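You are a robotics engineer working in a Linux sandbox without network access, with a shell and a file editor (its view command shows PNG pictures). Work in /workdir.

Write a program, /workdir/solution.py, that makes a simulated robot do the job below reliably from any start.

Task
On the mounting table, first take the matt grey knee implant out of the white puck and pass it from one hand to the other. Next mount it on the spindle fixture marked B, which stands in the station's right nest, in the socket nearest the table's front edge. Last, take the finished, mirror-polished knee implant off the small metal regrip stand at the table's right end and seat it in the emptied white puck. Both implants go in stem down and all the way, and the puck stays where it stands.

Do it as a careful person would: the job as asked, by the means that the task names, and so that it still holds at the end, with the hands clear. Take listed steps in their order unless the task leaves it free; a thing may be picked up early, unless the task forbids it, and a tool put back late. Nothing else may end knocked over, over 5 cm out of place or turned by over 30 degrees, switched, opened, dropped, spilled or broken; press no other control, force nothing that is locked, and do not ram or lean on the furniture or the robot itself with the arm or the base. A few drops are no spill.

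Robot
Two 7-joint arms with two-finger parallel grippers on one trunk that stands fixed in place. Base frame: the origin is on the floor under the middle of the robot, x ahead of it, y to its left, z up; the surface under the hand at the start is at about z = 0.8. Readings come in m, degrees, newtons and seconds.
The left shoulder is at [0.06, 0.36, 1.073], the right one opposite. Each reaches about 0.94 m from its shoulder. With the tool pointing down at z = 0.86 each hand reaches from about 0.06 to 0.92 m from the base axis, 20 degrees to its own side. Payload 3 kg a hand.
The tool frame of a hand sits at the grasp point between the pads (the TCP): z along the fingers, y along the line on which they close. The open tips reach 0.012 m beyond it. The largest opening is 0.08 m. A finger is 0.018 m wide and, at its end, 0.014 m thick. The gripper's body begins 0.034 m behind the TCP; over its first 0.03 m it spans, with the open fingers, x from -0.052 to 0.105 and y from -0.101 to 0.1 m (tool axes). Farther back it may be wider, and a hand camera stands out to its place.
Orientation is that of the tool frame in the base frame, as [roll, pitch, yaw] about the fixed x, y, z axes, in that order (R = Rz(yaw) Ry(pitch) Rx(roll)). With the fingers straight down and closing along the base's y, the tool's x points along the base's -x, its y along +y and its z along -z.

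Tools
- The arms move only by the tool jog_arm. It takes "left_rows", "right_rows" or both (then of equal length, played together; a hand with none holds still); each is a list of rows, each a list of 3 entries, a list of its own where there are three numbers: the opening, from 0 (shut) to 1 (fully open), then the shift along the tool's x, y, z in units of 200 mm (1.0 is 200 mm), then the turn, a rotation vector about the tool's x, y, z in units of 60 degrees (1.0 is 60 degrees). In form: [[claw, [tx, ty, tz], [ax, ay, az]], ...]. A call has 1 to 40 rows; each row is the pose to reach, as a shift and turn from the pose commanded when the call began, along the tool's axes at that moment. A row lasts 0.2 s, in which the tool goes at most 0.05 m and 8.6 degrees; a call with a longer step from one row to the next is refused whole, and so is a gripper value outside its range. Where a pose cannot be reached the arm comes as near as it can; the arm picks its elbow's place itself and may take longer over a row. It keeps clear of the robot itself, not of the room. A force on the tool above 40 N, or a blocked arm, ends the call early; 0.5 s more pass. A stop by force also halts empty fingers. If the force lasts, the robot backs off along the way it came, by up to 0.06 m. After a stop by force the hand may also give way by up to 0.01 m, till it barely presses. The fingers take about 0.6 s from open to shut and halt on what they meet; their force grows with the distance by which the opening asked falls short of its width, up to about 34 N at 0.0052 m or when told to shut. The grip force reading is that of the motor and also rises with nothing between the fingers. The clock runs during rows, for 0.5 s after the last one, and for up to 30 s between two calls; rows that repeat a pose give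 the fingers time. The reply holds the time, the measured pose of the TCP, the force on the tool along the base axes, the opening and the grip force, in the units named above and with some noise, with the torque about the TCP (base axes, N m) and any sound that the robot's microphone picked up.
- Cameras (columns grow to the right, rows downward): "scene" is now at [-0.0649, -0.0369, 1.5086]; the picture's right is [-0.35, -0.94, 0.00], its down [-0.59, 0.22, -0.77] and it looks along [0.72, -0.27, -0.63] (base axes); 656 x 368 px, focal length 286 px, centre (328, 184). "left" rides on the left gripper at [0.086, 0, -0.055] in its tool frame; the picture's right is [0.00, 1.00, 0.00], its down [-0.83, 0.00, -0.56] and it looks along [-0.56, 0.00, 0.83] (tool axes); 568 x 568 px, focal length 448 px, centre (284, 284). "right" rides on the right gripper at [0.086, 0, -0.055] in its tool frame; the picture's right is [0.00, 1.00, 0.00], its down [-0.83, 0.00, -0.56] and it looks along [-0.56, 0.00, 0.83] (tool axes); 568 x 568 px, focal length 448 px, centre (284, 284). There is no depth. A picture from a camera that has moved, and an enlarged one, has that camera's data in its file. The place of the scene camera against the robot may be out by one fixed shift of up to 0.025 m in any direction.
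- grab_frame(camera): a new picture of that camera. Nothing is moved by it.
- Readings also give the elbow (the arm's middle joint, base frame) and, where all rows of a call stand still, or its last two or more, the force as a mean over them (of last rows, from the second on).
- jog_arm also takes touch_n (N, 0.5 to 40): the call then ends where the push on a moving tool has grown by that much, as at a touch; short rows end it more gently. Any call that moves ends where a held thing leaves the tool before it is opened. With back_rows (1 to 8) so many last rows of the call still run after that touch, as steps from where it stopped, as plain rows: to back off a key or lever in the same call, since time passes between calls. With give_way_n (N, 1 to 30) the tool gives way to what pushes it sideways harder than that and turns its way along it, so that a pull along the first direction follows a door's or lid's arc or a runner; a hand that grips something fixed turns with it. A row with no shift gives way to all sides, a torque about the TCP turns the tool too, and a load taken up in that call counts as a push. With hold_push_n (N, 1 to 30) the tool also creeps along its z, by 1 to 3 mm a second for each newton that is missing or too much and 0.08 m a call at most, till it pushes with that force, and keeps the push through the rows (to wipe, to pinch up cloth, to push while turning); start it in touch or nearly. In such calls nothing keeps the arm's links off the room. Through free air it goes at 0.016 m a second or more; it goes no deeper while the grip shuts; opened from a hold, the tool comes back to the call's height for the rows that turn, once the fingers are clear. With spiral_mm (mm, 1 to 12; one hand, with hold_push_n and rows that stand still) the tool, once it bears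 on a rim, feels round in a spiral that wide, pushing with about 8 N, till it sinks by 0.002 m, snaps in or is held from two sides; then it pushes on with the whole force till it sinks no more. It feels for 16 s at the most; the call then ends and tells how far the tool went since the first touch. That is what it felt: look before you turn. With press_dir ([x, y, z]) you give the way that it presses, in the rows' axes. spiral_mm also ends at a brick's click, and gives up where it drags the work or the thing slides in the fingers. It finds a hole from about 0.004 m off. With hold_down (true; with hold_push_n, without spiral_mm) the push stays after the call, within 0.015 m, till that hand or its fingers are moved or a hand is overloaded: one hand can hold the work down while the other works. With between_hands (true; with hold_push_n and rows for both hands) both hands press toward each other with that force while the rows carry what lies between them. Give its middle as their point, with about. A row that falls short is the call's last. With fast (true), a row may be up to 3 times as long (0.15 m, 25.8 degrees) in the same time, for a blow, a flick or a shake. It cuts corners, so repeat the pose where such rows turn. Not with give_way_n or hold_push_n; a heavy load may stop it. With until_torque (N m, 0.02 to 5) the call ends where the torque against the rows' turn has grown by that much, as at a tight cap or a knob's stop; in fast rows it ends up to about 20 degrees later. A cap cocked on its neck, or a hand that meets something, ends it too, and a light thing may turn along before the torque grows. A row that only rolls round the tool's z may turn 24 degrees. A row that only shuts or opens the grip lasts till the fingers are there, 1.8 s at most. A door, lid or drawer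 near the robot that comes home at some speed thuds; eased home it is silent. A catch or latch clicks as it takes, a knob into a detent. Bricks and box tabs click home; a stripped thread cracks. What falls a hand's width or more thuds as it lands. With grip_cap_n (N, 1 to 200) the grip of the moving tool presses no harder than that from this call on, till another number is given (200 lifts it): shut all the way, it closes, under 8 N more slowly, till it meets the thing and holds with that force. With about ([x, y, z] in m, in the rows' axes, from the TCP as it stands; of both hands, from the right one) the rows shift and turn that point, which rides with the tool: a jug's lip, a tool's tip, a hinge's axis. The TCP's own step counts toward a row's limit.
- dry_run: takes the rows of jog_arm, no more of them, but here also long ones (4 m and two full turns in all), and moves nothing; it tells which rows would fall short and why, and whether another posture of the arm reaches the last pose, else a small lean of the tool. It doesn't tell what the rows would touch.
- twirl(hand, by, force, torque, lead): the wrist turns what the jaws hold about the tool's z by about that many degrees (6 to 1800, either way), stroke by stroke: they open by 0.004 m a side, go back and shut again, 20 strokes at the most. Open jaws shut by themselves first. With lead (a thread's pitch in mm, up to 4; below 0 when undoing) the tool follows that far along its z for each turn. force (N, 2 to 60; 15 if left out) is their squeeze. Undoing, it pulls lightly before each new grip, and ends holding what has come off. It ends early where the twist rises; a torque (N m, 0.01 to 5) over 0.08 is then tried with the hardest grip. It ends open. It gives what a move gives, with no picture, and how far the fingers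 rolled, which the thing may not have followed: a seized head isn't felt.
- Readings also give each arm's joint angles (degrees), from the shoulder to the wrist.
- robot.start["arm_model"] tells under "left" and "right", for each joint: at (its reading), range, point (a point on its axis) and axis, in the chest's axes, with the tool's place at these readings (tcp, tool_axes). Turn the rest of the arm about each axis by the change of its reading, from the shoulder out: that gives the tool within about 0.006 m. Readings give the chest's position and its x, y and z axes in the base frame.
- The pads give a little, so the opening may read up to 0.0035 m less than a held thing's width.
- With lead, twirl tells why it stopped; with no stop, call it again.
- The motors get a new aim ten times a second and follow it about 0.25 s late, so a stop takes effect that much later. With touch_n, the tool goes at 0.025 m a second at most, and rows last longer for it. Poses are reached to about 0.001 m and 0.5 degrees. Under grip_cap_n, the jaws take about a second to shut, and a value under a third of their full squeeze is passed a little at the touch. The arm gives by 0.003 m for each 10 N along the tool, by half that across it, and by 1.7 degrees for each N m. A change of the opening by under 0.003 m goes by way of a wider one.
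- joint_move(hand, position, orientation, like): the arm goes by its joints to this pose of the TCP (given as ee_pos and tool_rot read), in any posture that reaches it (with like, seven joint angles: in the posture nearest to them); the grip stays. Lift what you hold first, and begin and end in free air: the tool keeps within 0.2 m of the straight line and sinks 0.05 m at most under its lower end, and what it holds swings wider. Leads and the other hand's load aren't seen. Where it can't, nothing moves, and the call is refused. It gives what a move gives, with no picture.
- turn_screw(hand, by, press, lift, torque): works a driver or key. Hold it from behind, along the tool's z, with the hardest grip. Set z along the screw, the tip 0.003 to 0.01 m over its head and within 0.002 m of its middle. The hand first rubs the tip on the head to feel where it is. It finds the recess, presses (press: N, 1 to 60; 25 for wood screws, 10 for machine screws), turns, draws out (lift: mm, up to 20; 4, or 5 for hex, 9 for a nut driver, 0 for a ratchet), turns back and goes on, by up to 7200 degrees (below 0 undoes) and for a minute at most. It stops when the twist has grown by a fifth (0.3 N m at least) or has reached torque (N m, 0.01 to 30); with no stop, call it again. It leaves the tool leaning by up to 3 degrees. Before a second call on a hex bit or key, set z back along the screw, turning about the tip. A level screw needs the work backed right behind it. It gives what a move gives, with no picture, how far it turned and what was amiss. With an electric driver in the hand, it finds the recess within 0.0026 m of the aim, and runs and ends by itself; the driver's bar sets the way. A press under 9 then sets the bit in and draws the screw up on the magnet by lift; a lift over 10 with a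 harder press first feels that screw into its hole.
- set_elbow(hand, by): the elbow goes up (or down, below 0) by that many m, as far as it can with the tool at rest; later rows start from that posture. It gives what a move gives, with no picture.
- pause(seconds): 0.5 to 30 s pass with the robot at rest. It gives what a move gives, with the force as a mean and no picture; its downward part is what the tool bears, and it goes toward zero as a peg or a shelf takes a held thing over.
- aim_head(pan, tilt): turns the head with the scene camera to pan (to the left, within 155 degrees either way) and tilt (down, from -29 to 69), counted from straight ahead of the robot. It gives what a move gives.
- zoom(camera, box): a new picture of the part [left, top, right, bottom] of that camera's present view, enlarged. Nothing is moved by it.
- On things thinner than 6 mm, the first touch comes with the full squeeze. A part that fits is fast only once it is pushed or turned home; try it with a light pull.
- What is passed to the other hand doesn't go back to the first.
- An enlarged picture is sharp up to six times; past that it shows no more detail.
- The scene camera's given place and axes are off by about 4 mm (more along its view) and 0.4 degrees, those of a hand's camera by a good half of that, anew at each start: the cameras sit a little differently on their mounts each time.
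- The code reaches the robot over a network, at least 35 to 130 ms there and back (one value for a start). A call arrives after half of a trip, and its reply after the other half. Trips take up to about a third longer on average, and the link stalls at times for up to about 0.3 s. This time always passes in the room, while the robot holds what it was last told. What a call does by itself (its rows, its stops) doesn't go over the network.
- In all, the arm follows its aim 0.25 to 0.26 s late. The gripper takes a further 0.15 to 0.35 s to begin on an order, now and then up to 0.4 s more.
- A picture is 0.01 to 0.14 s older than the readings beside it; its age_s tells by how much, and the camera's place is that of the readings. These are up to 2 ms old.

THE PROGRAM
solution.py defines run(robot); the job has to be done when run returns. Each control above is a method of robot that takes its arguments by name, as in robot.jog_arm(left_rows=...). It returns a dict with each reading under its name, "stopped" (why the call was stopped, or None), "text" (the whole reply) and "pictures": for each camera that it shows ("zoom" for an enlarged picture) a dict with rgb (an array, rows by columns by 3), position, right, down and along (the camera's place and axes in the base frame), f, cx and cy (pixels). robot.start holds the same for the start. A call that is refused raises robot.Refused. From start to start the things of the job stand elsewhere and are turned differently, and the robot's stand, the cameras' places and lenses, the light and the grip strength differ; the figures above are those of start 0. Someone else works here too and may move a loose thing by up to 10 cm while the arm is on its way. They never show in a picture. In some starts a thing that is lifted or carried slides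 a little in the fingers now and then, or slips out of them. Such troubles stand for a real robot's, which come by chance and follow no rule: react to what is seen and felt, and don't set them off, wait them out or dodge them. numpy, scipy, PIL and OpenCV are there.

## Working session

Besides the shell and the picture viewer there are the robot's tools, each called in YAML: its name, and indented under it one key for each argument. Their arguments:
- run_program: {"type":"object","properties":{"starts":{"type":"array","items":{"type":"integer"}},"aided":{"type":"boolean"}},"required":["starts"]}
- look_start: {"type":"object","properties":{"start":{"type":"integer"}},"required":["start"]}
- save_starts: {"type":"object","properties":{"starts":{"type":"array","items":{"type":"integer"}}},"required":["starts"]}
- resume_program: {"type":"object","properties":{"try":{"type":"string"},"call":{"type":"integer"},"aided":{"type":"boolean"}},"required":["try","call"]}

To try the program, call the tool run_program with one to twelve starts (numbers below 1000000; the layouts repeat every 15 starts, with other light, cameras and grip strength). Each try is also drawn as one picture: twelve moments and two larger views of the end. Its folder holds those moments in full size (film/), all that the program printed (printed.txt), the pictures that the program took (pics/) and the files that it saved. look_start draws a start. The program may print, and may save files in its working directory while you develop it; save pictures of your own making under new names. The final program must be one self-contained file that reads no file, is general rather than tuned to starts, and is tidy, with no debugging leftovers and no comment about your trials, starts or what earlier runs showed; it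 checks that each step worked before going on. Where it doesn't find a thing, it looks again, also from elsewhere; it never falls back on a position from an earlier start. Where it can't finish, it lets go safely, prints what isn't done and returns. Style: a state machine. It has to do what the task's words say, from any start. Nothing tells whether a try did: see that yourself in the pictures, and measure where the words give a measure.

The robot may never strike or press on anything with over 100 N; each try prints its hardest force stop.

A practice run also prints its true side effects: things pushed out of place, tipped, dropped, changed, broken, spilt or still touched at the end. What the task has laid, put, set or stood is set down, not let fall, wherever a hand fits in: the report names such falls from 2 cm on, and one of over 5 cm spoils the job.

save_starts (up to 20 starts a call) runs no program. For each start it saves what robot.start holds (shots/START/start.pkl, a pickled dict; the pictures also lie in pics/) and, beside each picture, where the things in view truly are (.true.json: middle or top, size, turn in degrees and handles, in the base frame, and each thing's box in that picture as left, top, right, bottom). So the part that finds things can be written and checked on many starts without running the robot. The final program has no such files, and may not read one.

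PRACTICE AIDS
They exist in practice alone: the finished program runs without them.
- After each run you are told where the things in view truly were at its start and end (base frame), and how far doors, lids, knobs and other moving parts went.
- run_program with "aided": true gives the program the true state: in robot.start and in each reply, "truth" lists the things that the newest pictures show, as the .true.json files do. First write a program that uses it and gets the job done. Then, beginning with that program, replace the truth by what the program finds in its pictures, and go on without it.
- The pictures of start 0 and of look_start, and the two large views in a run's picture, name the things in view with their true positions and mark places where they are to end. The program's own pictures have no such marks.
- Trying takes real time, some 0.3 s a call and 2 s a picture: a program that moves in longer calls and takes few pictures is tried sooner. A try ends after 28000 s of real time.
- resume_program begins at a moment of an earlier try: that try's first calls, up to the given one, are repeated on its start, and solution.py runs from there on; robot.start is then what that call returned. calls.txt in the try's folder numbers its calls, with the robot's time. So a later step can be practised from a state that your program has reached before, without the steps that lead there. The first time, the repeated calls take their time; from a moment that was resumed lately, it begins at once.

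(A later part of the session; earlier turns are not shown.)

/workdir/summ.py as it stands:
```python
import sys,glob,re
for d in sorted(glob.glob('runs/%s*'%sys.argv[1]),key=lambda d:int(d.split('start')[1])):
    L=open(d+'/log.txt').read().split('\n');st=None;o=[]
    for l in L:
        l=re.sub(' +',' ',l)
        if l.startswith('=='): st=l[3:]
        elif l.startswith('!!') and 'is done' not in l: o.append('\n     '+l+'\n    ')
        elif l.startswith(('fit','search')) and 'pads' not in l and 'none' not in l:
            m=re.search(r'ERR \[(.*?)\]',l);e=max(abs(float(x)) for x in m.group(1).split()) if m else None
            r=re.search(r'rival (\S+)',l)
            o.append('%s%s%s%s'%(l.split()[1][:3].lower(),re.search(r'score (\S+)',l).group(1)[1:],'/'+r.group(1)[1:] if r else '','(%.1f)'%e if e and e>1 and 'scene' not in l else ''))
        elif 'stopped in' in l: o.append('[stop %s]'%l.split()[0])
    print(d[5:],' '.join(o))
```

run_program:
  starts: [100,101,102,103,104,105,106,107,108,109,110,111]
  aided: false

```text
start 100: the program ran to its end; ended at 229 s after 98 calls; force stops 0; side effects: none; picture: runs/029_start100/film.png
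truly, at the start (base frame, m): matt knee implant middle [0.593, -0.25, 0.859], turned -90.0 degrees; fixture B socket 1 top [0.795, 0.04, 1.03], turned -110.0 degrees; polished knee implant middle [0.645, -0.6, 1.029], turned -30.0 degrees; white puck socket top [0.593, -0.25, 0.82], turned -90.0 degrees; spindle fixture middle [0.85, 0.04, 1.19], turned -90.0 degrees
truly, at the end (base frame, m): matt knee implant middle [0.793, 0.041, 1.069], turned -98.0 degrees; fixture B socket 1 top [0.795, 0.04, 1.03], turned -110.0 degrees; polished knee implant middle [0.592, -0.25, 0.859], turned 30.0 degrees; white puck socket top [0.592, -0.25, 0.82], turned -90.0 degrees; right turning nest middle [0.85, 0.04, 0.959], turned to -0.0 degrees (shut 0.0, open 360.0); catch tray middle [0.758, 0.03, 0.807], turned -90.0 degrees; spindle fixture middle [0.85, 0.04, 1.19], turned -90.0 degrees; left turning nest middle [0.85, 0.36, 0.959], turned to 0.0 degrees (shut 0.0, open 360.0); catch tray middle [0.758, 0.35, 0.807], turned -90.0 degrees; spindle fixture middle [0.85, 0.36, 1.19], turned -90.0 degrees; middle table drawer middle [0.57, 0.307, 0.665], slid to 0.0 (shut 0.0, open 0.38); carrier puck middle [0.592, -0.25, 0.823], turned -90.0 degrees
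truly, parts that move: right turning nest turns from 0 (shut) to 360 (open) degrees: -0 at the start, -0 to -0 on the way, -0 at the end; left turning nest turns from 0 (shut) to 360 (open) degrees: 0 at the start, 0 to 0 on the way, 0 at the end; middle table drawer slides from 0 (shut) to 380 (open) mm: 0 at the start, 0 to 0 on the way, 0 at the end; right table drawer slides from 0 (shut) to 380 (open) mm: 0 at the start, 0 to 0 on the way, 0 at the end
The job is done.

start 101: the program ran to its end; ended at 231 s after 102 calls; force stops 0; side effects: none; picture: runs/029_start101/film.png
truly, at the start (base frame, m): matt knee implant middle [0.454, -0.3, 0.859], turned -90.0 degrees; fixture B socket 1 top [0.795, -0.01, 1.03], turned -110.0 degrees; polished knee implant middle [0.645, -0.65, 1.029], turned -30.0 degrees; white puck socket top [0.454, -0.3, 0.82], turned -90.0 degrees; spindle fixture middle [0.85, -0.01, 1.19], turned -90.0 degrees
truly, at the end (base frame, m): matt knee implant middle [0.793, -0.009, 1.069], turned -99.0 degrees; fixture B socket 1 top [0.795, -0.01, 1.03], turned -110.0 degrees; polished knee implant middle [0.454, -0.301, 0.859], turned 31.0 degrees; white puck socket top [0.454, -0.301, 0.82], turned -90.0 degrees; catch tray middle [0.619, -0.02, 0.807], turned -90.0 degrees; right turning nest middle [0.85, -0.01, 0.959], turned to 0.0 degrees (shut 0.0, open 360.0); spindle fixture middle [0.85, -0.01, 1.19], turned -90.0 degrees; left turning nest middle [0.85, 0.31, 0.959], turned to 0.0 degrees (shut 0.0, open 360.0); spindle fixture middle [0.85, 0.31, 1.19], turned -90.0 degrees; middle table drawer middle [0.57, 0.257, 0.665], slid to 0.0 (shut 0.0, open 0.38)
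truly, parts that move: right turning nest turns from 0 (shut) to 360 (open) degrees: -0 at the start, -0 to -0 on the way, 0 at the end; left turning nest turns from 0 (shut) to 360 (open) degrees: 0 at the start, 0 to 0 on the way, 0 at the end; middle table drawer slides from 0 (shut) to 380 (open) mm: 0 at the start, 0 to 0 on the way, 0 at the end; right table drawer slides from 0 (shut) to 380 (open) mm: 0 at the start, 0 to 0 on the way, 0 at the end
The job is done.

start 102: the program ran to its end; ended at 220 s after 96 calls; force stops 0; side effects: none; picture: runs/029_start102/film.png
truly, at the start (base frame, m): matt knee implant middle [0.422, -0.3, 0.859], turned -90.0 degrees; fixture B socket 1 top [0.745, -0.01, 1.03], turned -110.0 degrees; polished knee implant middle [0.595, -0.65, 1.029], turned -30.0 degrees; white puck socket top [0.422, -0.3, 0.82], turned -90.0 degrees; spindle fixture middle [0.8, -0.01, 1.19], turned -90.0 degrees
truly, at the end (base frame, m): matt knee implant middle [0.743, -0.01, 1.069], turned -94.0 degrees; fixture B socket 1 top [0.745, -0.01, 1.03], turned -110.0 degrees; polished knee implant middle [0.422, -0.301, 0.859], turned 30.0 degrees; white puck socket top [0.422, -0.3, 0.82], turned -90.0 degrees; catch tray middle [0.587, -0.02, 0.807], turned -90.0 degrees; right turning nest middle [0.8, -0.01, 0.959], turned to 0.0 degrees (shut 0.0, open 360.0); spindle fixture middle [0.8, -0.01, 1.19], turned -90.0 degrees; left turning nest middle [0.8, 0.31, 0.959], turned to 0.0 degrees (shut 0.0, open 360.0); spindle fixture middle [0.8, 0.31, 1.19], turned -90.0 degrees; middle table drawer middle [0.52, 0.257, 0.665], slid to 0.0 (shut 0.0, open 0.38)
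truly, parts that move: right turning nest turns from 0 (shut) to 360 (open) degrees: -0 at the start, -0 to -0 on the way, 0 at the end; left turning nest turns from 0 (shut) to 360 (open) degrees: 0 at the start, 0 to 0 on the way, 0 at the end; middle table drawer slides from 0 (shut) to 380 (open) mm: 0 at the start, 0 to 0 on the way, 0 at the end; right table drawer slides from 0 (shut) to 380 (open) mm: 0 at the start, 0 to 0 on the way, 0 at the end
The job is done.

start 103: the program ran to its end; ended at 231 s after 97 calls; force stops 0; side effects: none; picture: runs/029_start103/film.png
truly, at the start (base frame, m): matt knee implant middle [0.56, -0.3, 0.859], turned -90.0 degrees; fixture B socket 1 top [0.845, -0.01, 1.03], turned -110.0 degrees; polished knee implant middle [0.695, -0.65, 1.029], turned -30.0 degrees; white puck socket top [0.56, -0.3, 0.82], turned -90.0 degrees; spindle fixture middle [0.9, -0.01, 1.19], turned -90.0 degrees
truly, at the end (base frame, m): matt knee implant middle [0.843, -0.009, 1.069], turned -97.0 degrees; fixture B socket 1 top [0.845, -0.01, 1.03], turned -110.0 degrees; polished knee implant middle [0.56, -0.3, 0.859], turned 30.0 degrees; white puck socket top [0.56, -0.3, 0.82], turned -90.0 degrees; catch tray middle [0.725, -0.02, 0.807], turned -90.0 degrees; right turning nest middle [0.9, -0.01, 0.959], turned to 0.0 degrees (shut 0.0, open 360.0); catch tray middle [0.725, 0.3, 0.807], turned -90.0 degrees; spindle fixture middle [0.9, -0.01, 1.19], turned -90.0 degrees; left turning nest middle [0.9, 0.31, 0.959], turned to 0.0 degrees (shut 0.0, open 360.0); spindle fixture middle [0.9, 0.31, 1.19], turned -90.0 degrees; middle table drawer middle [0.62, 0.257, 0.665], slid to 0.0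 (shut 0.0, open 0.38)
truly, parts that move: right turning nest turns from 0 (shut) to 360 (open) degrees: -0 at the start, -0 to -0 on the way, 0 at the end; left turning nest turns from 0 (shut) to 360 (open) degrees: 0 at the start, 0 to 0 on the way, 0 at the end; middle table drawer slides from 0 (shut) to 380 (open) mm: 0 at the start, 0 to 0 on the way, 0 at the end; right table drawer slides from 0 (shut) to 380 (open) mm: 0 at the start, 0 to 0 on the way, 0 at the end
The job is done.

start 104: the program ran to its end; ended at 214 s after 93 calls; force stops 0; side effects: none; picture: runs/029_start104/film.png
truly, at the start (base frame, m): matt knee implant middle [0.454, -0.3, 0.859], turned -90.0 degrees; fixture B socket 1 top [0.745, -0.01, 1.03], turned -110.0 degrees; polished knee implant middle [0.595, -0.65, 1.029], turned -30.0 degrees; white puck socket top [0.454, -0.3, 0.82], turned -90.0 degrees; spindle fixture middle [0.8, -0.01, 1.19], turned -90.0 degrees
truly, at the end (base frame, m): matt knee implant middle [0.743, -0.01, 1.069], turned -101.0 degrees; fixture B socket 1 top [0.745, -0.01, 1.03], turned -110.0 degrees; polished knee implant middle [0.454, -0.3, 0.859], turned 30.0 degrees; white puck socket top [0.454, -0.3, 0.82], turned -90.0 degrees; catch tray middle [0.619, -0.02, 0.807], turned -90.0 degrees; right turning nest middle [0.8, -0.01, 0.959], turned to -0.0 degrees (shut 0.0, open 360.0); catch tray middle [0.619, 0.3, 0.807], turned -90.0 degrees; spindle fixture middle [0.8, -0.01, 1.19], turned -90.0 degrees; left turning nest middle [0.8, 0.31, 0.959], turned to 0.0 degrees (shut 0.0, open 360.0); spindle fixture middle [0.8, 0.31, 1.19], turned -90.0 degrees; middle table drawer middle [0.52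, 0.257, 0.665], slid to 0.0 (shut 0.0, open 0.38)
truly, parts that move: right turning nest turns from 0 (shut) to 360 (open) degrees: -0 at the start, -0 to -0 on the way, -0 at the end; left turning nest turns from 0 (shut) to 360 (open) degrees: 0 at the start, 0 to 0 on the way, 0 at the end; middle table drawer slides from 0 (shut) to 380 (open) mm: 0 at the start, 0 to 0 on the way, 0 at the end; right table drawer slides from 0 (shut) to 380 (open) mm: 0 at the start, 0 to 0 on the way, 0 at the end
The job is done.

start 105: the program ran to its end; ended at 388 s after 155 calls; force stops 0; side effects: none; picture: runs/029_start105/film.png
truly, at the start (base frame, m): matt knee implant middle [0.53, -0.3, 0.859], turned -90.0 degrees; fixture B socket 1 top [0.845, -0.01, 1.03], turned -110.0 degrees; polished knee implant middle [0.695, -0.65, 1.029], turned -30.0 degrees; white puck socket top [0.53, -0.3, 0.82], turned -90.0 degrees; spindle fixture middle [0.9, -0.01, 1.19], turned -90.0 degrees
truly, at the end (base frame, m): matt knee implant middle [0.843, -0.01, 1.069], turned -98.0 degrees; fixture B socket 1 top [0.845, -0.01, 1.03], turned -110.0 degrees; polished knee implant middle [0.527, -0.3, 0.859], turned 30.0 degrees; white puck socket top [0.528, -0.3, 0.82], turned -90.0 degrees; catch tray middle [0.695, -0.02, 0.807], turned -90.0 degrees; right turning nest middle [0.9, -0.01, 0.959], turned to -0.0 degrees (shut 0.0, open 360.0); spindle fixture middle [0.9, -0.01, 1.19], turned -90.0 degrees; left turning nest middle [0.9, 0.31, 0.959], turned to 0.0 degrees (shut 0.0, open 360.0); spindle fixture middle [0.9, 0.31, 1.19], turned -90.0 degrees; middle table drawer middle [0.62, 0.257, 0.665], slid to 0.0 (shut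 0.0, open 0.38)
truly, parts that move: right turning nest turns from 0 (shut) to 360 (open) degrees: -0 at the start, -0 to -0 on the way, -0 at the end; left turning nest turns from 0 (shut) to 360 (open) degrees: 0 at the start, 0 to 0 on the way, 0 at the end; middle table drawer slides from 0 (shut) to 380 (open) mm: 0 at the start, 0 to 0 on the way, 0 at the end; right table drawer slides from 0 (shut) to 380 (open) mm: 0 at the start, 0 to 0 on the way, 0 at the end
insert_polished: the stem did not enter the puck
The job is done.

start 106: the program ran to its end; ended at 275 s after 115 calls; force stops 0; side effects: none; picture: runs/029_start106/film.png
truly, at the start (base frame, m): matt knee implant middle [0.465, -0.3, 0.859], turned -90.0 degrees; fixture B socket 1 top [0.795, -0.01, 1.03], turned -110.0 degrees; polished knee implant middle [0.645, -0.65, 1.029], turned -30.0 degrees; white puck socket top [0.465, -0.3, 0.82], turned -90.0 degrees
truly, at the end (base frame, m): matt knee implant middle [0.793, -0.01, 1.069], turned -100.0 degrees; fixture B socket 1 top [0.795, -0.01, 1.03], turned -110.0 degrees; polished knee implant middle [0.466, -0.299, 0.859], turned 30.0 degrees; white puck socket top [0.465, -0.3, 0.82], turned -90.0 degrees; catch tray middle [0.63, -0.02, 0.807], turned -90.0 degrees; right turning nest middle [0.85, -0.01, 0.959], turned to -0.0 degrees (shut 0.0, open 360.0); spindle fixture middle [0.85, -0.01, 1.19], turned -90.0 degrees; left turning nest middle [0.85, 0.31, 0.959], turned to 0.0 degrees (shut 0.0, open 360.0); spindle fixture middle [0.85, 0.31, 1.19], turned -90.0 degrees; middle table drawer middle [0.57, 0.257, 0.665], slid to 0.0 (shut 0.0, open 0.38)
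truly, parts that move: right turning nest turns from 0 (shut) to 360 (open) degrees: -0 at the start, -0 to -0 on the way, -0 at the end; left turning nest turns from 0 (shut) to 360 (open) degrees: 0 at the start, 0 to 0 on the way, 0 at the end; middle table drawer slides from 0 (shut) to 380 (open) mm: 0 at the start, 0 to 0 on the way, 0 at the end; right table drawer slides from 0 (shut) to 380 (open) mm: 0 at the start, 0 to 0 on the way, 0 at the end
The job is done.

start 107: the program ran to its end; ended at 212 s after 95 calls; force stops 0; side effects: none; picture: runs/029_start107/film.png
truly, at the start (base frame, m): matt knee implant middle [0.578, -0.3, 0.859], turned -90.0 degrees; fixture B socket 1 top [0.795, -0.01, 1.03], turned -110.0 degrees; polished knee implant middle [0.645, -0.65, 1.029], turned -30.0 degrees; white puck socket top [0.578, -0.3, 0.82], turned -90.0 degrees
truly, at the end (base frame, m): matt knee implant middle [0.793, -0.01, 1.069], turned -99.0 degrees; fixture B socket 1 top [0.795, -0.01, 1.03], turned -110.0 degrees; polished knee implant middle [0.578, -0.3, 0.859], turned 30.0 degrees; white puck socket top [0.578, -0.3, 0.82], turned -90.0 degrees; right turning nest middle [0.85, -0.01, 0.959], turned to -0.0 degrees (shut 0.0, open 360.0); catch tray middle [0.743, -0.02, 0.807], turned -90.0 degrees; spindle fixture middle [0.85, -0.01, 1.19], turned -90.0 degrees; catch tray middle [0.743, 0.3, 0.807], turned -90.0 degrees; left turning nest middle [0.85, 0.31, 0.959], turned to 0.0 degrees (shut 0.0, open 360.0); spindle fixture middle [0.85, 0.31, 1.19], turned -90.0 degrees; middle table drawer middle [0.57, 0.257, 0.665], slid to 0.0 (shut 0.0, open 0.38)
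truly, parts that move: right turning nest turns from 0 (shut) to 360 (open) degrees: -0 at the start, -0 to -0 on the way, -0 at the end; left turning nest turns from 0 (shut) to 360 (open) degrees: 0 at the start, 0 to 0 on the way, 0 at the end; middle table drawer slides from 0 (shut) to 380 (open) mm: 0 at the start, 0 to 0 on the way, 0 at the end; right table drawer slides from 0 (shut) to 380 (open) mm: 0 at the start, 0 to 0 on the way, 0 at the end
The job is done.

start 108: the program ran to its end; ended at 237 s after 104 calls; force stops 0; side effects: none; picture: runs/029_start108/film.png
truly, at the start (base frame, m): matt knee implant middle [0.447, -0.3, 0.859], turned -90.0 degrees; fixture B socket 1 top [0.795, -0.01, 1.03], turned -110.0 degrees; polished knee implant middle [0.645, -0.65, 1.029], turned -30.0 degrees; white puck socket top [0.447, -0.3, 0.82], turned -90.0 degrees; spindle fixture middle [0.85, -0.01, 1.19], turned -90.0 degrees; right turning nest middle [0.85, -0.01, 0.959], turned to -0.0 degrees (shut 0.0, open 360.0)
truly, at the end (base frame, m): matt knee implant middle [0.793, -0.009, 1.069], turned -98.0 degrees; fixture B socket 1 top [0.795, -0.01, 1.03], turned -110.0 degrees; polished knee implant middle [0.447, -0.3, 0.859], turned 30.0 degrees; white puck socket top [0.447, -0.3, 0.82], turned -90.0 degrees; catch tray middle [0.612, -0.02, 0.807], turned -90.0 degrees; right turning nest middle [0.85, -0.01, 0.959], turned to 0.0 degrees (shut 0.0, open 360.0); spindle fixture middle [0.85, -0.01, 1.19], turned -90.0 degrees; left turning nest middle [0.85, 0.31, 0.959], turned to 0.0 degrees (shut 0.0, open 360.0); spindle fixture middle [0.85, 0.31, 1.19], turned -90.0 degrees; middle table drawer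 middle [0.57, 0.257, 0.665], slid to 0.0 (shut 0.0, open 0.38)
truly, parts that move: right turning nest turns from 0 (shut) to 360 (open) degrees: -0 at the start, -0 to -0 on the way, 0 at the end; left turning nest turns from 0 (shut) to 360 (open) degrees: 0 at the start, 0 to 0 on the way, 0 at the end; middle table drawer slides from 0 (shut) to 380 (open) mm: 0 at the start, 0 to 0 on the way, 0 at the end; right table drawer slides from 0 (shut) to 380 (open) mm: 0 at the start, 0 to 0 on the way, 0 at the end
The job is done.

start 109: the program ran to its end; ended at 229 s after 99 calls; force stops 0; side effects: none; picture: runs/029_start109/film.png
truly, at the start (base frame, m): matt knee implant middle [0.452, -0.3, 0.859], turned -90.0 degrees; fixture B socket 1 top [0.795, -0.01, 1.03], turned -110.0 degrees; polished knee implant middle [0.645, -0.65, 1.029], turned -30.0 degrees; white puck socket top [0.452, -0.3, 0.82], turned -90.0 degrees
truly, at the end (base frame, m): matt knee implant middle [0.793, -0.01, 1.069], turned -98.0 degrees; fixture B socket 1 top [0.795, -0.01, 1.03], turned -110.0 degrees; polished knee implant middle [0.453, -0.301, 0.859], turned 30.0 degrees; white puck socket top [0.453, -0.3, 0.82], turned -90.0 degrees; catch tray middle [0.617, -0.02, 0.807], turned -90.0 degrees; right turning nest middle [0.85, -0.01, 0.959], turned to 0.0 degrees (shut 0.0, open 360.0); spindle fixture middle [0.85, -0.01, 1.19], turned -90.0 degrees; left turning nest middle [0.85, 0.31, 0.959], turned to 0.0 degrees (shut 0.0, open 360.0); spindle fixture middle [0.85, 0.31, 1.19], turned -90.0 degrees; middle table drawer middle [0.57, 0.257, 0.665], slid to 0.0 (shut 0.0, open 0.38)
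truly, parts that move: right turning nest turns from 0 (shut) to 360 (open) degrees: -0 at the start, -0 to -0 on the way, 0 at the end; left turning nest turns from 0 (shut) to 360 (open) degrees: 0 at the start, 0 to 0 on the way, 0 at the end; middle table drawer slides from 0 (shut) to 380 (open) mm: 0 at the start, 0 to 0 on the way, 0 at the end; right table drawer slides from 0 (shut) to 380 (open) mm: 0 at the start, 0 to 0 on the way, 0 at the end
The job is done.

start 110: the program ran to its end; ended at 228 s after 98 calls; force stops 0; side effects: none; picture: runs/029_start110/film.png
truly, at the start (base frame, m): matt knee implant middle [0.505, -0.3, 0.859], turned -90.0 degrees; fixture B socket 1 top [0.845, -0.01, 1.03], turned -110.0 degrees; polished knee implant middle [0.695, -0.65, 1.029], turned -30.0 degrees; white puck socket top [0.505, -0.3, 0.82], turned -90.0 degrees
truly, at the end (base frame, m): matt knee implant middle [0.843, -0.009, 1.069], turned -98.0 degrees; fixture B socket 1 top [0.845, -0.01, 1.03], turned -110.0 degrees; polished knee implant middle [0.505, -0.3, 0.859], turned 30.0 degrees; white puck socket top [0.505, -0.3, 0.82], turned -90.0 degrees; catch tray middle [0.67, -0.02, 0.807], turned -90.0 degrees; right turning nest middle [0.9, -0.01, 0.959], turned to 0.0 degrees (shut 0.0, open 360.0); spindle fixture middle [0.9, -0.01, 1.19], turned -90.0 degrees; left turning nest middle [0.9, 0.31, 0.959], turned to 0.0 degrees (shut 0.0, open 360.0); spindle fixture middle [0.9, 0.31, 1.19], turned -90.0 degrees; middle table drawer middle [0.62, 0.257, 0.665], slid to 0.0 (shut 0.0, open 0.38)
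truly, parts that move: right turning nest turns from 0 (shut) to 360 (open) degrees: -0 at the start, -0 to -0 on the way, 0 at the end; left turning nest turns from 0 (shut) to 360 (open) degrees: 0 at the start, 0 to 0 on the way, 0 at the end; middle table drawer slides from 0 (shut) to 380 (open) mm: 0 at the start, 0 to 0 on the way, 0 at the end; right table drawer slides from 0 (shut) to 380 (open) mm: 0 at the start, 0 to 0 on the way, 0 at the end
The job is done.

start 111: the program ran to its end; ended at 209 s after 91 calls; force stops 0; side effects: none; picture: runs/029_start111/film.png
truly, at the start (base frame, m): matt knee implant middle [0.552, -0.25, 0.859], turned -90.0 degrees; fixture B socket 1 top [0.745, 0.04, 1.03], turned -110.0 degrees; polished knee implant middle [0.595, -0.6, 1.029], turned -30.0 degrees; white puck socket top [0.552, -0.25, 0.82], turned -90.0 degrees; spindle fixture middle [0.8, 0.04, 1.19], turned -90.0 degrees
truly, at the end (base frame, m): matt knee implant middle [0.743, 0.04, 1.069], turned -92.0 degrees; fixture B socket 1 top [0.745, 0.04, 1.03], turned -110.0 degrees; polished knee implant middle [0.552, -0.249, 0.859], turned 30.0 degrees; white puck socket top [0.552, -0.25, 0.82], turned -90.0 degrees; right turning nest middle [0.8, 0.04, 0.959], turned to -0.0 degrees (shut 0.0, open 360.0); catch tray middle [0.717, 0.03, 0.807], turned -90.0 degrees; spindle fixture middle [0.8, 0.04, 1.19], turned -90.0 degrees; left turning nest middle [0.8, 0.36, 0.959], turned to 0.0 degrees (shut 0.0, open 360.0); catch tray middle [0.717, 0.35, 0.807], turned -90.0 degrees; spindle fixture middle [0.8, 0.36, 1.19], turned -90.0 degrees; middle table drawer middle [0.52, 0.307, 0.665], slid to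 0.0 (shut 0.0, open 0.38); carrier puck middle [0.552, -0.25, 0.823], turned -90.0 degrees
truly, parts that move: right turning nest turns from 0 (shut) to 360 (open) degrees: -0 at the start, -0 to -0 on the way, -0 at the end; left turning nest turns from 0 (shut) to 360 (open) degrees: 0 at the start, 0 to 0 on the way, 0 at the end; middle table drawer slides from 0 (shut) to 380 (open) mm: 0 at the start, 0 to 0 on the way, 0 at the end; right table drawer slides from 0 (shut) to 380 (open) mm: 0 at the start, 0 to 0 on the way, 0 at the end
The job is done.
```

```bash
cd /workdir && python3 summ.py 029; sed -n '/== bring_polished/,$p' runs/029_start105/log.txt | cut -c1-230 | sed 's/  */ /g'
```

```text
029_start100 sta.49/.30 fix.49/.29 ful.52/.39 puc.48/.12 imp.68/.48 imp.70 imp.65 imp.64 imp.53 soc.35 imp.49 soc.39 imp.51 soc.37 imp.48 soc.43 sta.49/.15 sta.40/.15 imp.51/.34 imp.59 imp.55 imp.62 puc.57/.11 imp.61 puc.65 [stop 83] imp.61 puc.64 [stop 86] imp.64 puc.64 [stop 90] imp.58 puc.56 imp.56 puc.65
029_start101 sta.45/.36 fix.51/.24 ful.46/.31 puc.46/.13 imp.59/.43 imp.70 imp.63 imp.65 imp.50 soc.41 imp.55 soc.51 [stop 49] imp.51 soc.45 [stop 53] imp.55 soc.46 imp.53 soc.49 imp.47 soc.49 sta.45/.19 sta.38/.18 imp.52/.34 imp.64 imp.59 imp.64 puc.63/.34 imp.61 puc.59 [stop 90] imp.60 puc.59 [stop 94] imp.58 puc.57 imp.58 puc.64
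029_start102 sta.49/.30 fix.48/.21 ful.54/.38 puc.45/.10 imp.62/.43 imp.67 imp.65 imp.65 imp.46 soc.40 imp.50 soc.41 [stop 50] imp.51 soc.41 imp.49 soc.45 imp.49 soc.44 sta.50/.17 sta.37/.11 imp.47/.33 imp.64 imp.57 imp.61 puc.65/.25 imp.59 puc.58 imp.58 puc.54 imp.60 puc.66
029_start103 sta.48/.37 fix.48/.29 ful.48/.35 puc.49/.09 imp.62/.47 imp.66 imp.66 imp.65 imp.43 soc.44 imp.44 soc.42 imp.54 soc.45 imp.41 soc.43 sta.49/.17 sta.38/.15 imp.53/.34 imp.62 imp.55 imp.58 puc.61/.13 imp.59 puc.45 [stop 85] imp.60 puc.43 imp.58 puc.46 imp.55 puc.64
029_start104 sta.49/.41 fix.48/.19 ful.52/.37 puc.52/.10 imp.62/.44 imp.67 imp.64 imp.65 imp.46 soc.48 imp.52 soc.43 [stop 48] imp.54 soc.47 imp.45 soc.52 imp.46 soc.48 sta.54/.20 sta.39/.10 imp.51/.31 imp.64 imp.58 imp.60 puc.66/.21 imp.58 puc.63 [stop 85] imp.57 puc.66 imp.57 puc.66
029_start105 sta.45/.35 fix.39/.22 ful.51/.36 puc.42/.14 imp.57/.41 imp.61 imp.61 imp.62 imp.41 soc.45 imp.46 soc.40 [stop 50] imp.43 soc.39 [stop 54] imp.44 soc.40 [stop 58] imp.46 soc.44 [stop 62] imp.44 soc.45 imp.48 soc.41 imp.37 soc.35 sta.51/.17 sta.38/.16 imp.47/.29 imp.57 imp.55 imp.56 puc.55/.17 imp.55 puc.39 [stop 100] imp.51 puc.39 
     !! insert_polished: the stem did not enter the puck
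     imp.53 puc.56/.15 imp.51 puc.39 [stop 107] imp.51 puc.39 [stop 110] imp.51 puc.41 [stop 113] imp.51 puc.37 [stop 116] imp.52 puc.39 [stop 119] imp.52 puc.39 [stop 122] imp.52 puc.38 [stop 125] imp.54 puc.41 [stop 128] imp.53 puc.39 [stop 131] imp.52 puc.38 [stop 134] imp.51 puc.38 [stop 137] imp.54 puc.39 [stop 140] imp.53 puc.39 [stop 143] imp.53 puc.41 imp.52 puc.35 imp.52 puc.54
029_start106 sta.48/.16 fix.47/.23 ful.57/.40 puc.41/.10 imp.59/.39 imp.63 imp.56 imp.62 imp.43 soc.44 imp.50 soc.43 [stop 50] imp.50 soc.42 [stop 54] imp.50 soc.43 [stop 58] imp.50 soc.41 [stop 62] imp.49 soc.41 [stop 66] imp.51 soc.45 [stop 70] imp.50 soc.42 imp.48 soc.48 imp.41 soc.44 sta.52/.21 sta.38/.17 imp.43/.31 imp.59 imp.52 imp.58 puc.61/.15 imp.59 puc.48 [stop 107] imp.57 puc.52 imp.57 puc.60
029_start107 sta.48/.38 fix.47/.25 ful.49/.39 puc.47/.09 imp.65/.47 imp.71 imp.60 imp.62 imp.49 soc.48 imp.54 soc.47 imp.48 soc.45 imp.44 soc.42 sta.47/.18 sta.38/.10 imp.47/.32 imp.63 imp.55 imp.58 puc.57/.30 imp.61 puc.48 [stop 83] imp.60 puc.47 [stop 87] imp.61 puc.45 imp.52 puc.63
029_start108 sta.47/.35 fix.53/.32 ful.49/.35 puc.49/.14 imp.61/.44 imp.67 imp.61 imp.66 imp.45 soc.39 imp.54 soc.44 [stop 50] imp.46 soc.44 [stop 54] imp.45 soc.44 [stop 58] imp.44 soc.42 imp.49 soc.46 imp.42 soc.46 sta.51/.20 sta.41/.16 imp.49/.33 imp.64 imp.55 imp.65 puc.60/.22 imp.60 puc.55 imp.58 puc.56 imp.59 puc.63
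029_start109 sta.46/.34 fix.50/.31 ful.54/.38 puc.48/.14 imp.58/.41 imp.68 imp.60 imp.66 imp.48 soc.48 imp.50 soc.43 [stop 49] imp.52 soc.43 imp.45 soc.47 imp.50 soc.48 sta.52/.18 sta.42/.17 imp.50/.32 imp.63 imp.58 imp.62 puc.60/.17 imp.61 puc.49 [stop 87] imp.60 puc.48 [stop 91] imp.58 puc.48 imp.58 puc.60
029_start110 sta.45/.36 fix.48/.30 ful.50/.35 puc.49/.13 imp.59/.44 imp.68 imp.60 [stop 29] imp.65 imp.44 soc.39 imp.49 soc.43 [stop 49] imp.49 soc.44 imp.50 soc.41 imp.44 soc.45 sta.48/.17 sta.42/.19 imp.46/.31 imp.63 imp.58 imp.63 puc.61/.26 imp.58 puc.47 [stop 86] imp.59 puc.46 [stop 90] imp.59 puc.47 imp.57 puc.60
029_start111 sta.45/.27 fix.51/.27 ful.54/.40 puc.51/.12 imp.71/.52 imp.72 imp.63 imp.62 imp.40 soc.44 imp.49 soc.41 imp.49 soc.41 imp.45 soc.41 sta.50/.19 sta.38/.10 imp.51/.33 imp.61 imp.57 imp.58 puc.60/.26 imp.59 puc.61 [stop 83] imp.64 puc.63 imp.55 puc.67
== bring_polished
 94 t218 jog right 18 [0.5271, -0.2999, 1.0529] g46.1 F [-0.6, -0.2, -3.2] q [9, -12, -2, 135, -1, 57, 68] 
fit IMPLANT ['095_right'] score 0.56 p [ 527.2 -301.5 989.4] yaw 30.4 lean 1.2 moved [-1.1 -1.1 -0.5] n/f 0.56 0.57 0.56 0.56 0.55 0.32
search PUCK ['095_right'] score 0.55 p [ 530.3 -300.5 822.3] yaw 0.0 lean 0.0 rival 0.17 0.9s
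 96 t223 jog right 7 [0.5335, -0.3005, 0.9286] g46.1 F [0.1, -0.2, -3.2] q [9, 1, -2, 141, 2, 39, 65] 
== insert_polished
 97 t224 jog right 4 [0.5313, -0.3001, 0.9161] g46.1 F [0.7, -0.6, -2.1] q [9, 2, -2, 142, 2, 36, 66] 
fit IMPLANT ['098_right'] score 0.55 p [ 531. -300.1 852.2] yaw 30.3 lean 0.3 moved [ 0.3 0.5 -0.3] n/f 0.55 0.55 0.55 0.55 0.35 0.29
fit PUCK ['098_right'] score 0.39 p [ 528.8 -299.7 822.3] yaw 0.0 lean 0.0 moved [-1.4 0.8 0. ] n/f 0.39 0.39
 99 t231 jog right 24 [0.5278, -0.2983, 0.9091] g46.0 F [0.4, 0.3, -2.7] q [9, 3, -2, 142, 1, 35, 66] 
 100 t233 jog right 19 [0.5275, -0.2995, 0.9069] g43.0 F [-0.4, -0.3, -2.1] q [9, 3, -2, 142, 1, 35, 66] stopped in row 3 (right hand): the force on the tool changed by as much as was asked; the 
fit IMPLANT ['101_right'] score 0.51 p [ 526.5 -298.9 845.6] yaw 30.9 lean 1.8 moved [-0.1 1. 2.6] n/f 0.51 0.51 0.51 0.51 0.35 0.31
fit PUCK ['101_right'] score 0.39 p [ 528.8 -299.6 822.3] yaw 0.0 lean 0.0 moved [-0. 0.1 0. ] n/f 0.39 0.39
!! insert_polished: the stem did not enter the puck
== bring_polished
 102 t237 jog right 8 [0.5307, -0.2973, 1.056] g43.0 F [0.7, -0.5, -3.0] q [9, -12, -1, 134, -1, 57, 69] 
fit IMPLANT ['103_right'] score 0.53 p [ 530.7 -298. 994.9] yaw 31.1 lean 0.4 moved [0.2 0. 0.2] n/f 0.53 0.53 0.53 0.53 0.38 0.24
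search PUCK ['103_right'] score 0.56 p [ 530.5 -300.4 822.3] yaw 0.0 lean 0.0 rival 0.15 1.3s
 104 t242 jog right 7 [0.531, -0.3015, 0.9239] g43.0 F [0.7, 0.4, -2.5] q [8, 1, -1, 142, -1, 37, 68] 
== insert_polished
 105 t243 jog right 3 [0.5304, -0.2999, 0.9151] g43.0 F [-0.1, 0.7, -3.4] q [8, 2, -1, 142, -1, 35, 69] 
fit IMPLANT ['106_right'] score 0.51 p [ 530.3 -300.6 854.1] yaw 31.2 lean 0.5 moved [-0.1 0.1 0.1] n/f 0.51 0.51 0.50 0.42 0.34 0.27
fit PUCK ['106_right'] score 0.39 p [ 528.7 -299.7 822.3] yaw 0.0 lean 0.0 moved [-1.8 0.7 0. ] n/f 0.39 0.39
 107 t250 jog right 26 [0.5278, -0.2982, 0.9063] g42.8 F [0.1, -0.4, -2.4] q [8, 3, -1, 143, -2, 34, 70] stopped in row 21 (right hand): the force on the tool changed by as much as was asked; the 
 108 t252 jog right 3 [0.527, -0.2985, 0.9158] g42.8 F [-0.2, -0.3, -2.5] q [8, 2, -1, 143, -2, 35, 69] 
fit IMPLANT ['109_right'] score 0.51 p [ 527.2 -298.9 855. ] yaw 31.2 lean 0.0 moved [0.1 0.3 0.2] n/f 0.51 0.51 0.51 0.51 0.35 0.23
fit PUCK ['109_right'] score 0.39 p [ 528.6 -299.5 822.3] yaw 0.0 lean 0.0 moved [-0.2 0.2 0. ] n/f 0.39 0.39
 110 t258 jog right 27 [0.5293, -0.299, 0.9061] g42.2 F [0.8, 0.0, -2.7] q [8, 3, -1, 143, -2, 34, 70] stopped in row 23 (right hand): the force on the tool changed by as much as was asked; the 
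 111 t260 jog right 3 [0.5283, -0.2995, 0.9144] g42.2 F [-0.1, -0.5, -2.8] q [8, 2, -1, 143, -2, 35, 69] 
fit IMPLANT ['112_right'] score 0.51 p [ 528.2 -299.7 853.6] yaw 31.2 lean 0.2 moved [-0.1 0.4 -0. ] n/f 0.51 0.51 0.51 0.51 0.37 0.26
fit PUCK ['112_right'] score 0.41 p [ 528.7 -299.5 822.3] yaw 0.0 lean 0.0 moved [ 0.1 -0. 0. ] n/f 0.41 0.41
 113 t267 jog right 23 [0.5304, -0.2986, 0.9059] g41.9 F [-0.4, 0.7, -3.8] q [8, 3, -1, 142, -2, 34, 69] stopped in row 23 (right hand): the force on the tool changed by as much as was asked; the 
 114 t268 jog right 3 [0.5296, -0.2986, 0.9154] g41.9 F [0.5, 0.4, -2.7] q [8, 2, -1, 142, -2, 35, 70] 
fit IMPLANT ['115_right'] score 0.51 p [ 529.5 -299.3 855.1] yaw 30.3 lean 0.4 moved [-0.1 -0.2 0.5] n/f 0.51 0.52 0.52 0.42 0.33 0.31
fit PUCK ['115_right'] score 0.37 p [ 528.6 -299.7 822.3] yaw 0.0 lean 0.0 moved [-0.1 -0.1 0. ] n/f 0.37 0.37
 116 t275 jog right 26 [0.5277, -0.2988, 0.9058] g42.0 F [0.3, -0.2, -3.9] q [8, 3, -1, 143, -3, 34, 70] stopped in row 22 (right hand): the force on the tool changed by as much as was asked; the 
 117 t276 jog right 3 [0.5289, -0.2988, 0.9144] g42.0 F [-0.9, 0.0, -2.3] q [8, 2, -1, 143, -3, 34, 70] 
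fit IMPLANT ['118_right'] score 0.52 p [ 529. -299.6 854.5] yaw 30.4 lean 0.1 moved [0. 0.1 0.3] n/f 0.52 0.52 0.51 0.44 0.34 0.28
fit PUCK ['118_right'] score 0.39 p [ 528.7 -299.3 822.3] yaw 0.0 lean 0.0 moved [0.1 0.4 0. ] n/f 0.39 0.39
 119 t283 jog right 25 [0.5282, -0.298, 0.9053] g41.0 F [-0.1, -0.2, -3.5] q [8, 3, -1, 143, -3, 33, 70] stopped in row 21 (right hand): the force on the tool changed by as much as was asked; the 
 120 t284 jog right 3 [0.5296, -0.2984, 0.9147] g41.0 F [-0.1, -1.0, -2.4] q [8, 2, -1, 142, -3, 35, 70] 
fit IMPLANT ['121_right'] score 0.52 p [ 529.1 -299.7 855.4] yaw 30.4 lean 0.7 moved [-0.2 -0.1 0.6] n/f 0.52 0.52 0.52 0.52 0.35 0.26
fit PUCK ['121_right'] score 0.39 p [ 528.6 -299.6 822.3] yaw 0.0 lean 0.0 moved [-0.1 -0.3 0. ] n/f 0.39 0.39
 122 t292 jog right 27 [0.5284, -0.2993, 0.9049] g40.9 F [0.5, 0.1, -2.7] q [8, 3, -1, 143, -3, 33, 70] stopped in row 22 (right hand): the force on the tool changed by as much as was asked; the 
 123 t293 jog right 3 [0.5295, -0.2983, 0.9149] g40.9 F [1.5, -0.9, -2.7] q [8, 2, -1, 143, -2, 34, 70] 
fit IMPLANT ['124_right'] score 0.52 p [ 529.4 -299. 855.5] yaw 30.5 lean 0.1 moved [ 0. 0.2 -0.1] n/f 0.52 0.52 0.52 0.42 0.35 0.29
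fit PUCK ['124_right'] score 0.38 p [ 528.7 -299.4 822.3] yaw 0.0 lean 0.0 moved [0.1 0.2 0. ] n/f 0.38 0.38
 125 t300 jog right 27 [0.5281, -0.2984, 0.905] g40.6 F [0.0, 0.3, -2.9] q [8, 3, -1, 143, -3, 33, 70] stopped in row 23 (right hand): the force on the tool changed by as much as was asked; the 
 126 t302 jog right 3 [0.5294, -0.2983, 0.9141] g40.6 F [0.0, 0.3, -2.5] q [8, 2, -1, 142, -2, 35, 69] 
fit IMPLANT ['127_right'] score 0.54 p [ 528.4 -299. 855. ] yaw 30.5 lean 0.6 moved [-0.5 0.2 0.3] n/f 0.54 0.54 0.54 0.54 0.36 0.26
fit PUCK ['127_right'] score 0.41 p [ 528.5 -299.7 822.3] yaw 0.0 lean 0.0 moved [-0.2 -0.3 0. ] n/f 0.41 0.41
 128 t310 jog right 26 [0.5285, -0.2991, 0.9046] g40.0 F [-0.1, -0.1, -2.7] q [8, 3, -1, 143, -3, 33, 70] stopped in row 24 (right hand): the force on the tool changed by as much as was asked; the 
 129 t311 jog right 3 [0.5288, -0.2985, 0.9144] g40.0 F [0.5, 0.4, -3.3] q [8, 2, -1, 143, -3, 35, 70] 
fit IMPLANT ['130_right'] score 0.53 p [ 527.9 -299.7 855.7] yaw 30.5 lean 0.7 moved [-0.2 -0. 0.5] n/f 0.53 0.53 0.53 0.38 0.36 0.25
fit PUCK ['130_right'] score 0.39 p [ 528.4 -299.4 822.3] yaw 0.0 lean 0.0 moved [-0.1 0.3 0. ] n/f 0.39 0.39
 131 t318 jog right 28 [0.5308, -0.2978, 0.9045] g40.0 F [-0.2, 0.3, -2.8] q [8, 4, -1, 142, -3, 33, 70] stopped in row 20 (right hand): the force on the tool changed by as much as was asked; the 
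 132 t319 jog right 3 [0.529, -0.299, 0.9127] g40.0 F [1.0, 0.1, -2.7] q [8, 2, -1, 143, -3, 35, 70] 
fit IMPLANT ['133_right'] score 0.52 p [ 528. -300.1 854.1] yaw 30.1 lean 0.7 moved [-0. 0.1 0. ] n/f 0.52 0.52 0.52 0.38 0.37 0.27
fit PUCK ['133_right'] score 0.38 p [ 528.4 -299.4 822.3] yaw 0.0 lean 0.0 moved [-0. -0. 0.] n/f 0.38 0.38
 134 t326 jog right 25 [0.5287, -0.2974, 0.9042] g39.5 F [0.0, -0.1, -2.2] q [8, 3, -1, 143, -2, 33, 70] stopped in row 22 (right hand): the force on the tool changed by as much as was asked; the 
 135 t327 jog right 3 [0.5284, -0.2985, 0.9131] g39.5 F [0.2, 0.0, -2.8] q [8, 2, -1, 143, -3, 34, 70] 
fit IMPLANT ['136_right'] score 0.51 p [ 527.9 -300.3 854.9] yaw 30.4 lean 1.3 moved [-0.1 -0.5 0.4] n/f 0.51 0.51 0.51 0.50 0.37 0.18
fit PUCK ['136_right'] score 0.38 p [ 528.5 -299.3 822.3] yaw 0.0 lean 0.0 moved [0.1 0.1 0. ] n/f 0.38 0.38
 137 t334 jog right 26 [0.5305, -0.3001, 0.9036] g38.9 F [-0.2, 0.0, -3.3] q [8, 4, -1, 142, -2, 33, 69] stopped in row 23 (right hand): the force on the tool changed by as much as was asked; the 
 138 t336 jog right 3 [0.5292, -0.299, 0.9136] g38.9 F [0.2, 0.2, -2.4] q [8, 2, -1, 142, -1, 35, 68] 
fit IMPLANT ['139_right'] score 0.54 p [ 527.9 -299.6 855.7] yaw 30.0 lean 0.8 moved [-0.2 0.2 0.3] n/f 0.54 0.54 0.54 0.53 0.54 0.27
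fit PUCK ['139_right'] score 0.39 p [ 528.6 -299.5 822.3] yaw 0.0 lean 0.0 moved [ 0.1 -0.2 0. ] n/f 0.39 0.39
 140 t343 jog right 28 [0.5302, -0.295, 0.9037] g39.2 F [-0.8, -0.1, -3.4] q [8, 4, 0, 142, -2, 34, 70] stopped in row 22 (right hand): the force on the tool changed by as much as was asked; the 
 141 t344 jog right 3 [0.5299, -0.299, 0.9112] g39.2 F [-0.7, -0.1, -3.2] q [8, 2, -1, 143, -2, 34, 69] 
fit IMPLANT ['142_right'] score 0.53 p [ 528.8 -300.2 853.6] yaw 30.0 lean 0.8 moved [-0.1 -0. 0.3] n/f 0.53 0.53 0.53 0.53 0.50 0.29
fit PUCK ['142_right'] score 0.39 p [ 528.7 -299.5 822.3] yaw 0.0 lean 0.0 moved [ 0.1 -0. 0. ] n/f 0.39 0.39
 143 t352 jog right 24 [0.5291, -0.2995, 0.9034] g38.9 F [-0.4, -0.5, -2.7] q [8, 4, -1, 143, -2, 33, 69] stopped in row 21 (right hand): the force on the tool changed by as much as was asked; the 
 144 t353 jog right 3 [0.5299, -0.2984, 0.911] g38.9 F [0.2, 0.6, -3.0] q [8, 2, -1, 143, -2, 34, 70] 
fit IMPLANT ['145_right'] score 0.53 p [ 528.8 -299.7 853.5] yaw 30.1 lean 0.8 moved [-0.1 -0.1 0.1] n/f 0.53 0.53 0.53 0.53 0.50 0.29
fit PUCK ['145_right'] score 0.41 p [ 528.6 -299.4 822.3] yaw 0.0 lean 0.0 moved [-0.1 0.1 0. ] n/f 0.41 0.41
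 146 t360 jog right 24 [0.5315, -0.2978, 0.9021] g38.8 F [0.6, -0.1, -3.7] q [8, 4, -1, 143, -2, 33, 69] 
 147 t364 jog right 19 [0.5281, -0.2987, 0.8784] g38.8 F [-0.1, -0.8, -2.7] q [8, 7, -1, 143, -2, 29, 70] 
fit IMPLANT ['148_right'] score 0.52 p [ 527.5 -301.3 820.9] yaw 30.2 lean 1.9 moved [-0.2 -1.5 -0. ] n/f 0.52 0.52 0.52 0.51 0.51 0.37
fit PUCK ['148_right'] score 0.35 p [ 526.3 -299.4 822.3] yaw 0.0 lean 0.0 moved [-2.3 0. 0. ] n/f 0.35 0.35
 149 t367 jog right 1 [0.5284, -0.2987, 0.8787] g79.6 F [0.5, 0.0, -0.8] q [8, 7, -1, 143, -2, 29, 70] 
== check_polished
 150 t369 jog right 8 [0.5287, -0.2989, 0.9614] g79.6 F [-0.3, 0.2, 1.0] q [8, -4, 0, 141, -2, 42, 69] 
 151 t376 jog right 28 [0.5352, -0.3859, 1.022] g79.6 F [0.1, -0.2, -0.3] q [14, -9, -18, 136, 3, 54, -101] 
 153 t379 jog right 14 [0.6086, -0.3221, 1.0221] g79.6 F [0.2, 1.0, -0.9] q [18, 6, -14, 118, 3, 62, -163] 
fit IMPLANT ['152_right', '154_right'] score 0.52 p [ 527. -298.7 821. ] yaw 29.6 lean 0.4 moved [ 1. 0.2 -1.3] n/f 0.52 0.52 0.52 0.52
fit PUCK ['152_right', '154_right'] score 0.54 p [ 527.6 -298.9 822.5] yaw 0.0 lean 0.0 moved [1.3 0.5 0.2] n/f 0.54 0.55
== finish
 155 t388 jog right 31 [0.4207, -0.4512, 1.2979] g79.6 F [-0.3, 0.2, 0.2] q [-7, -31, -5, 115, -2, 95, -12] 
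!! The job is done.
```

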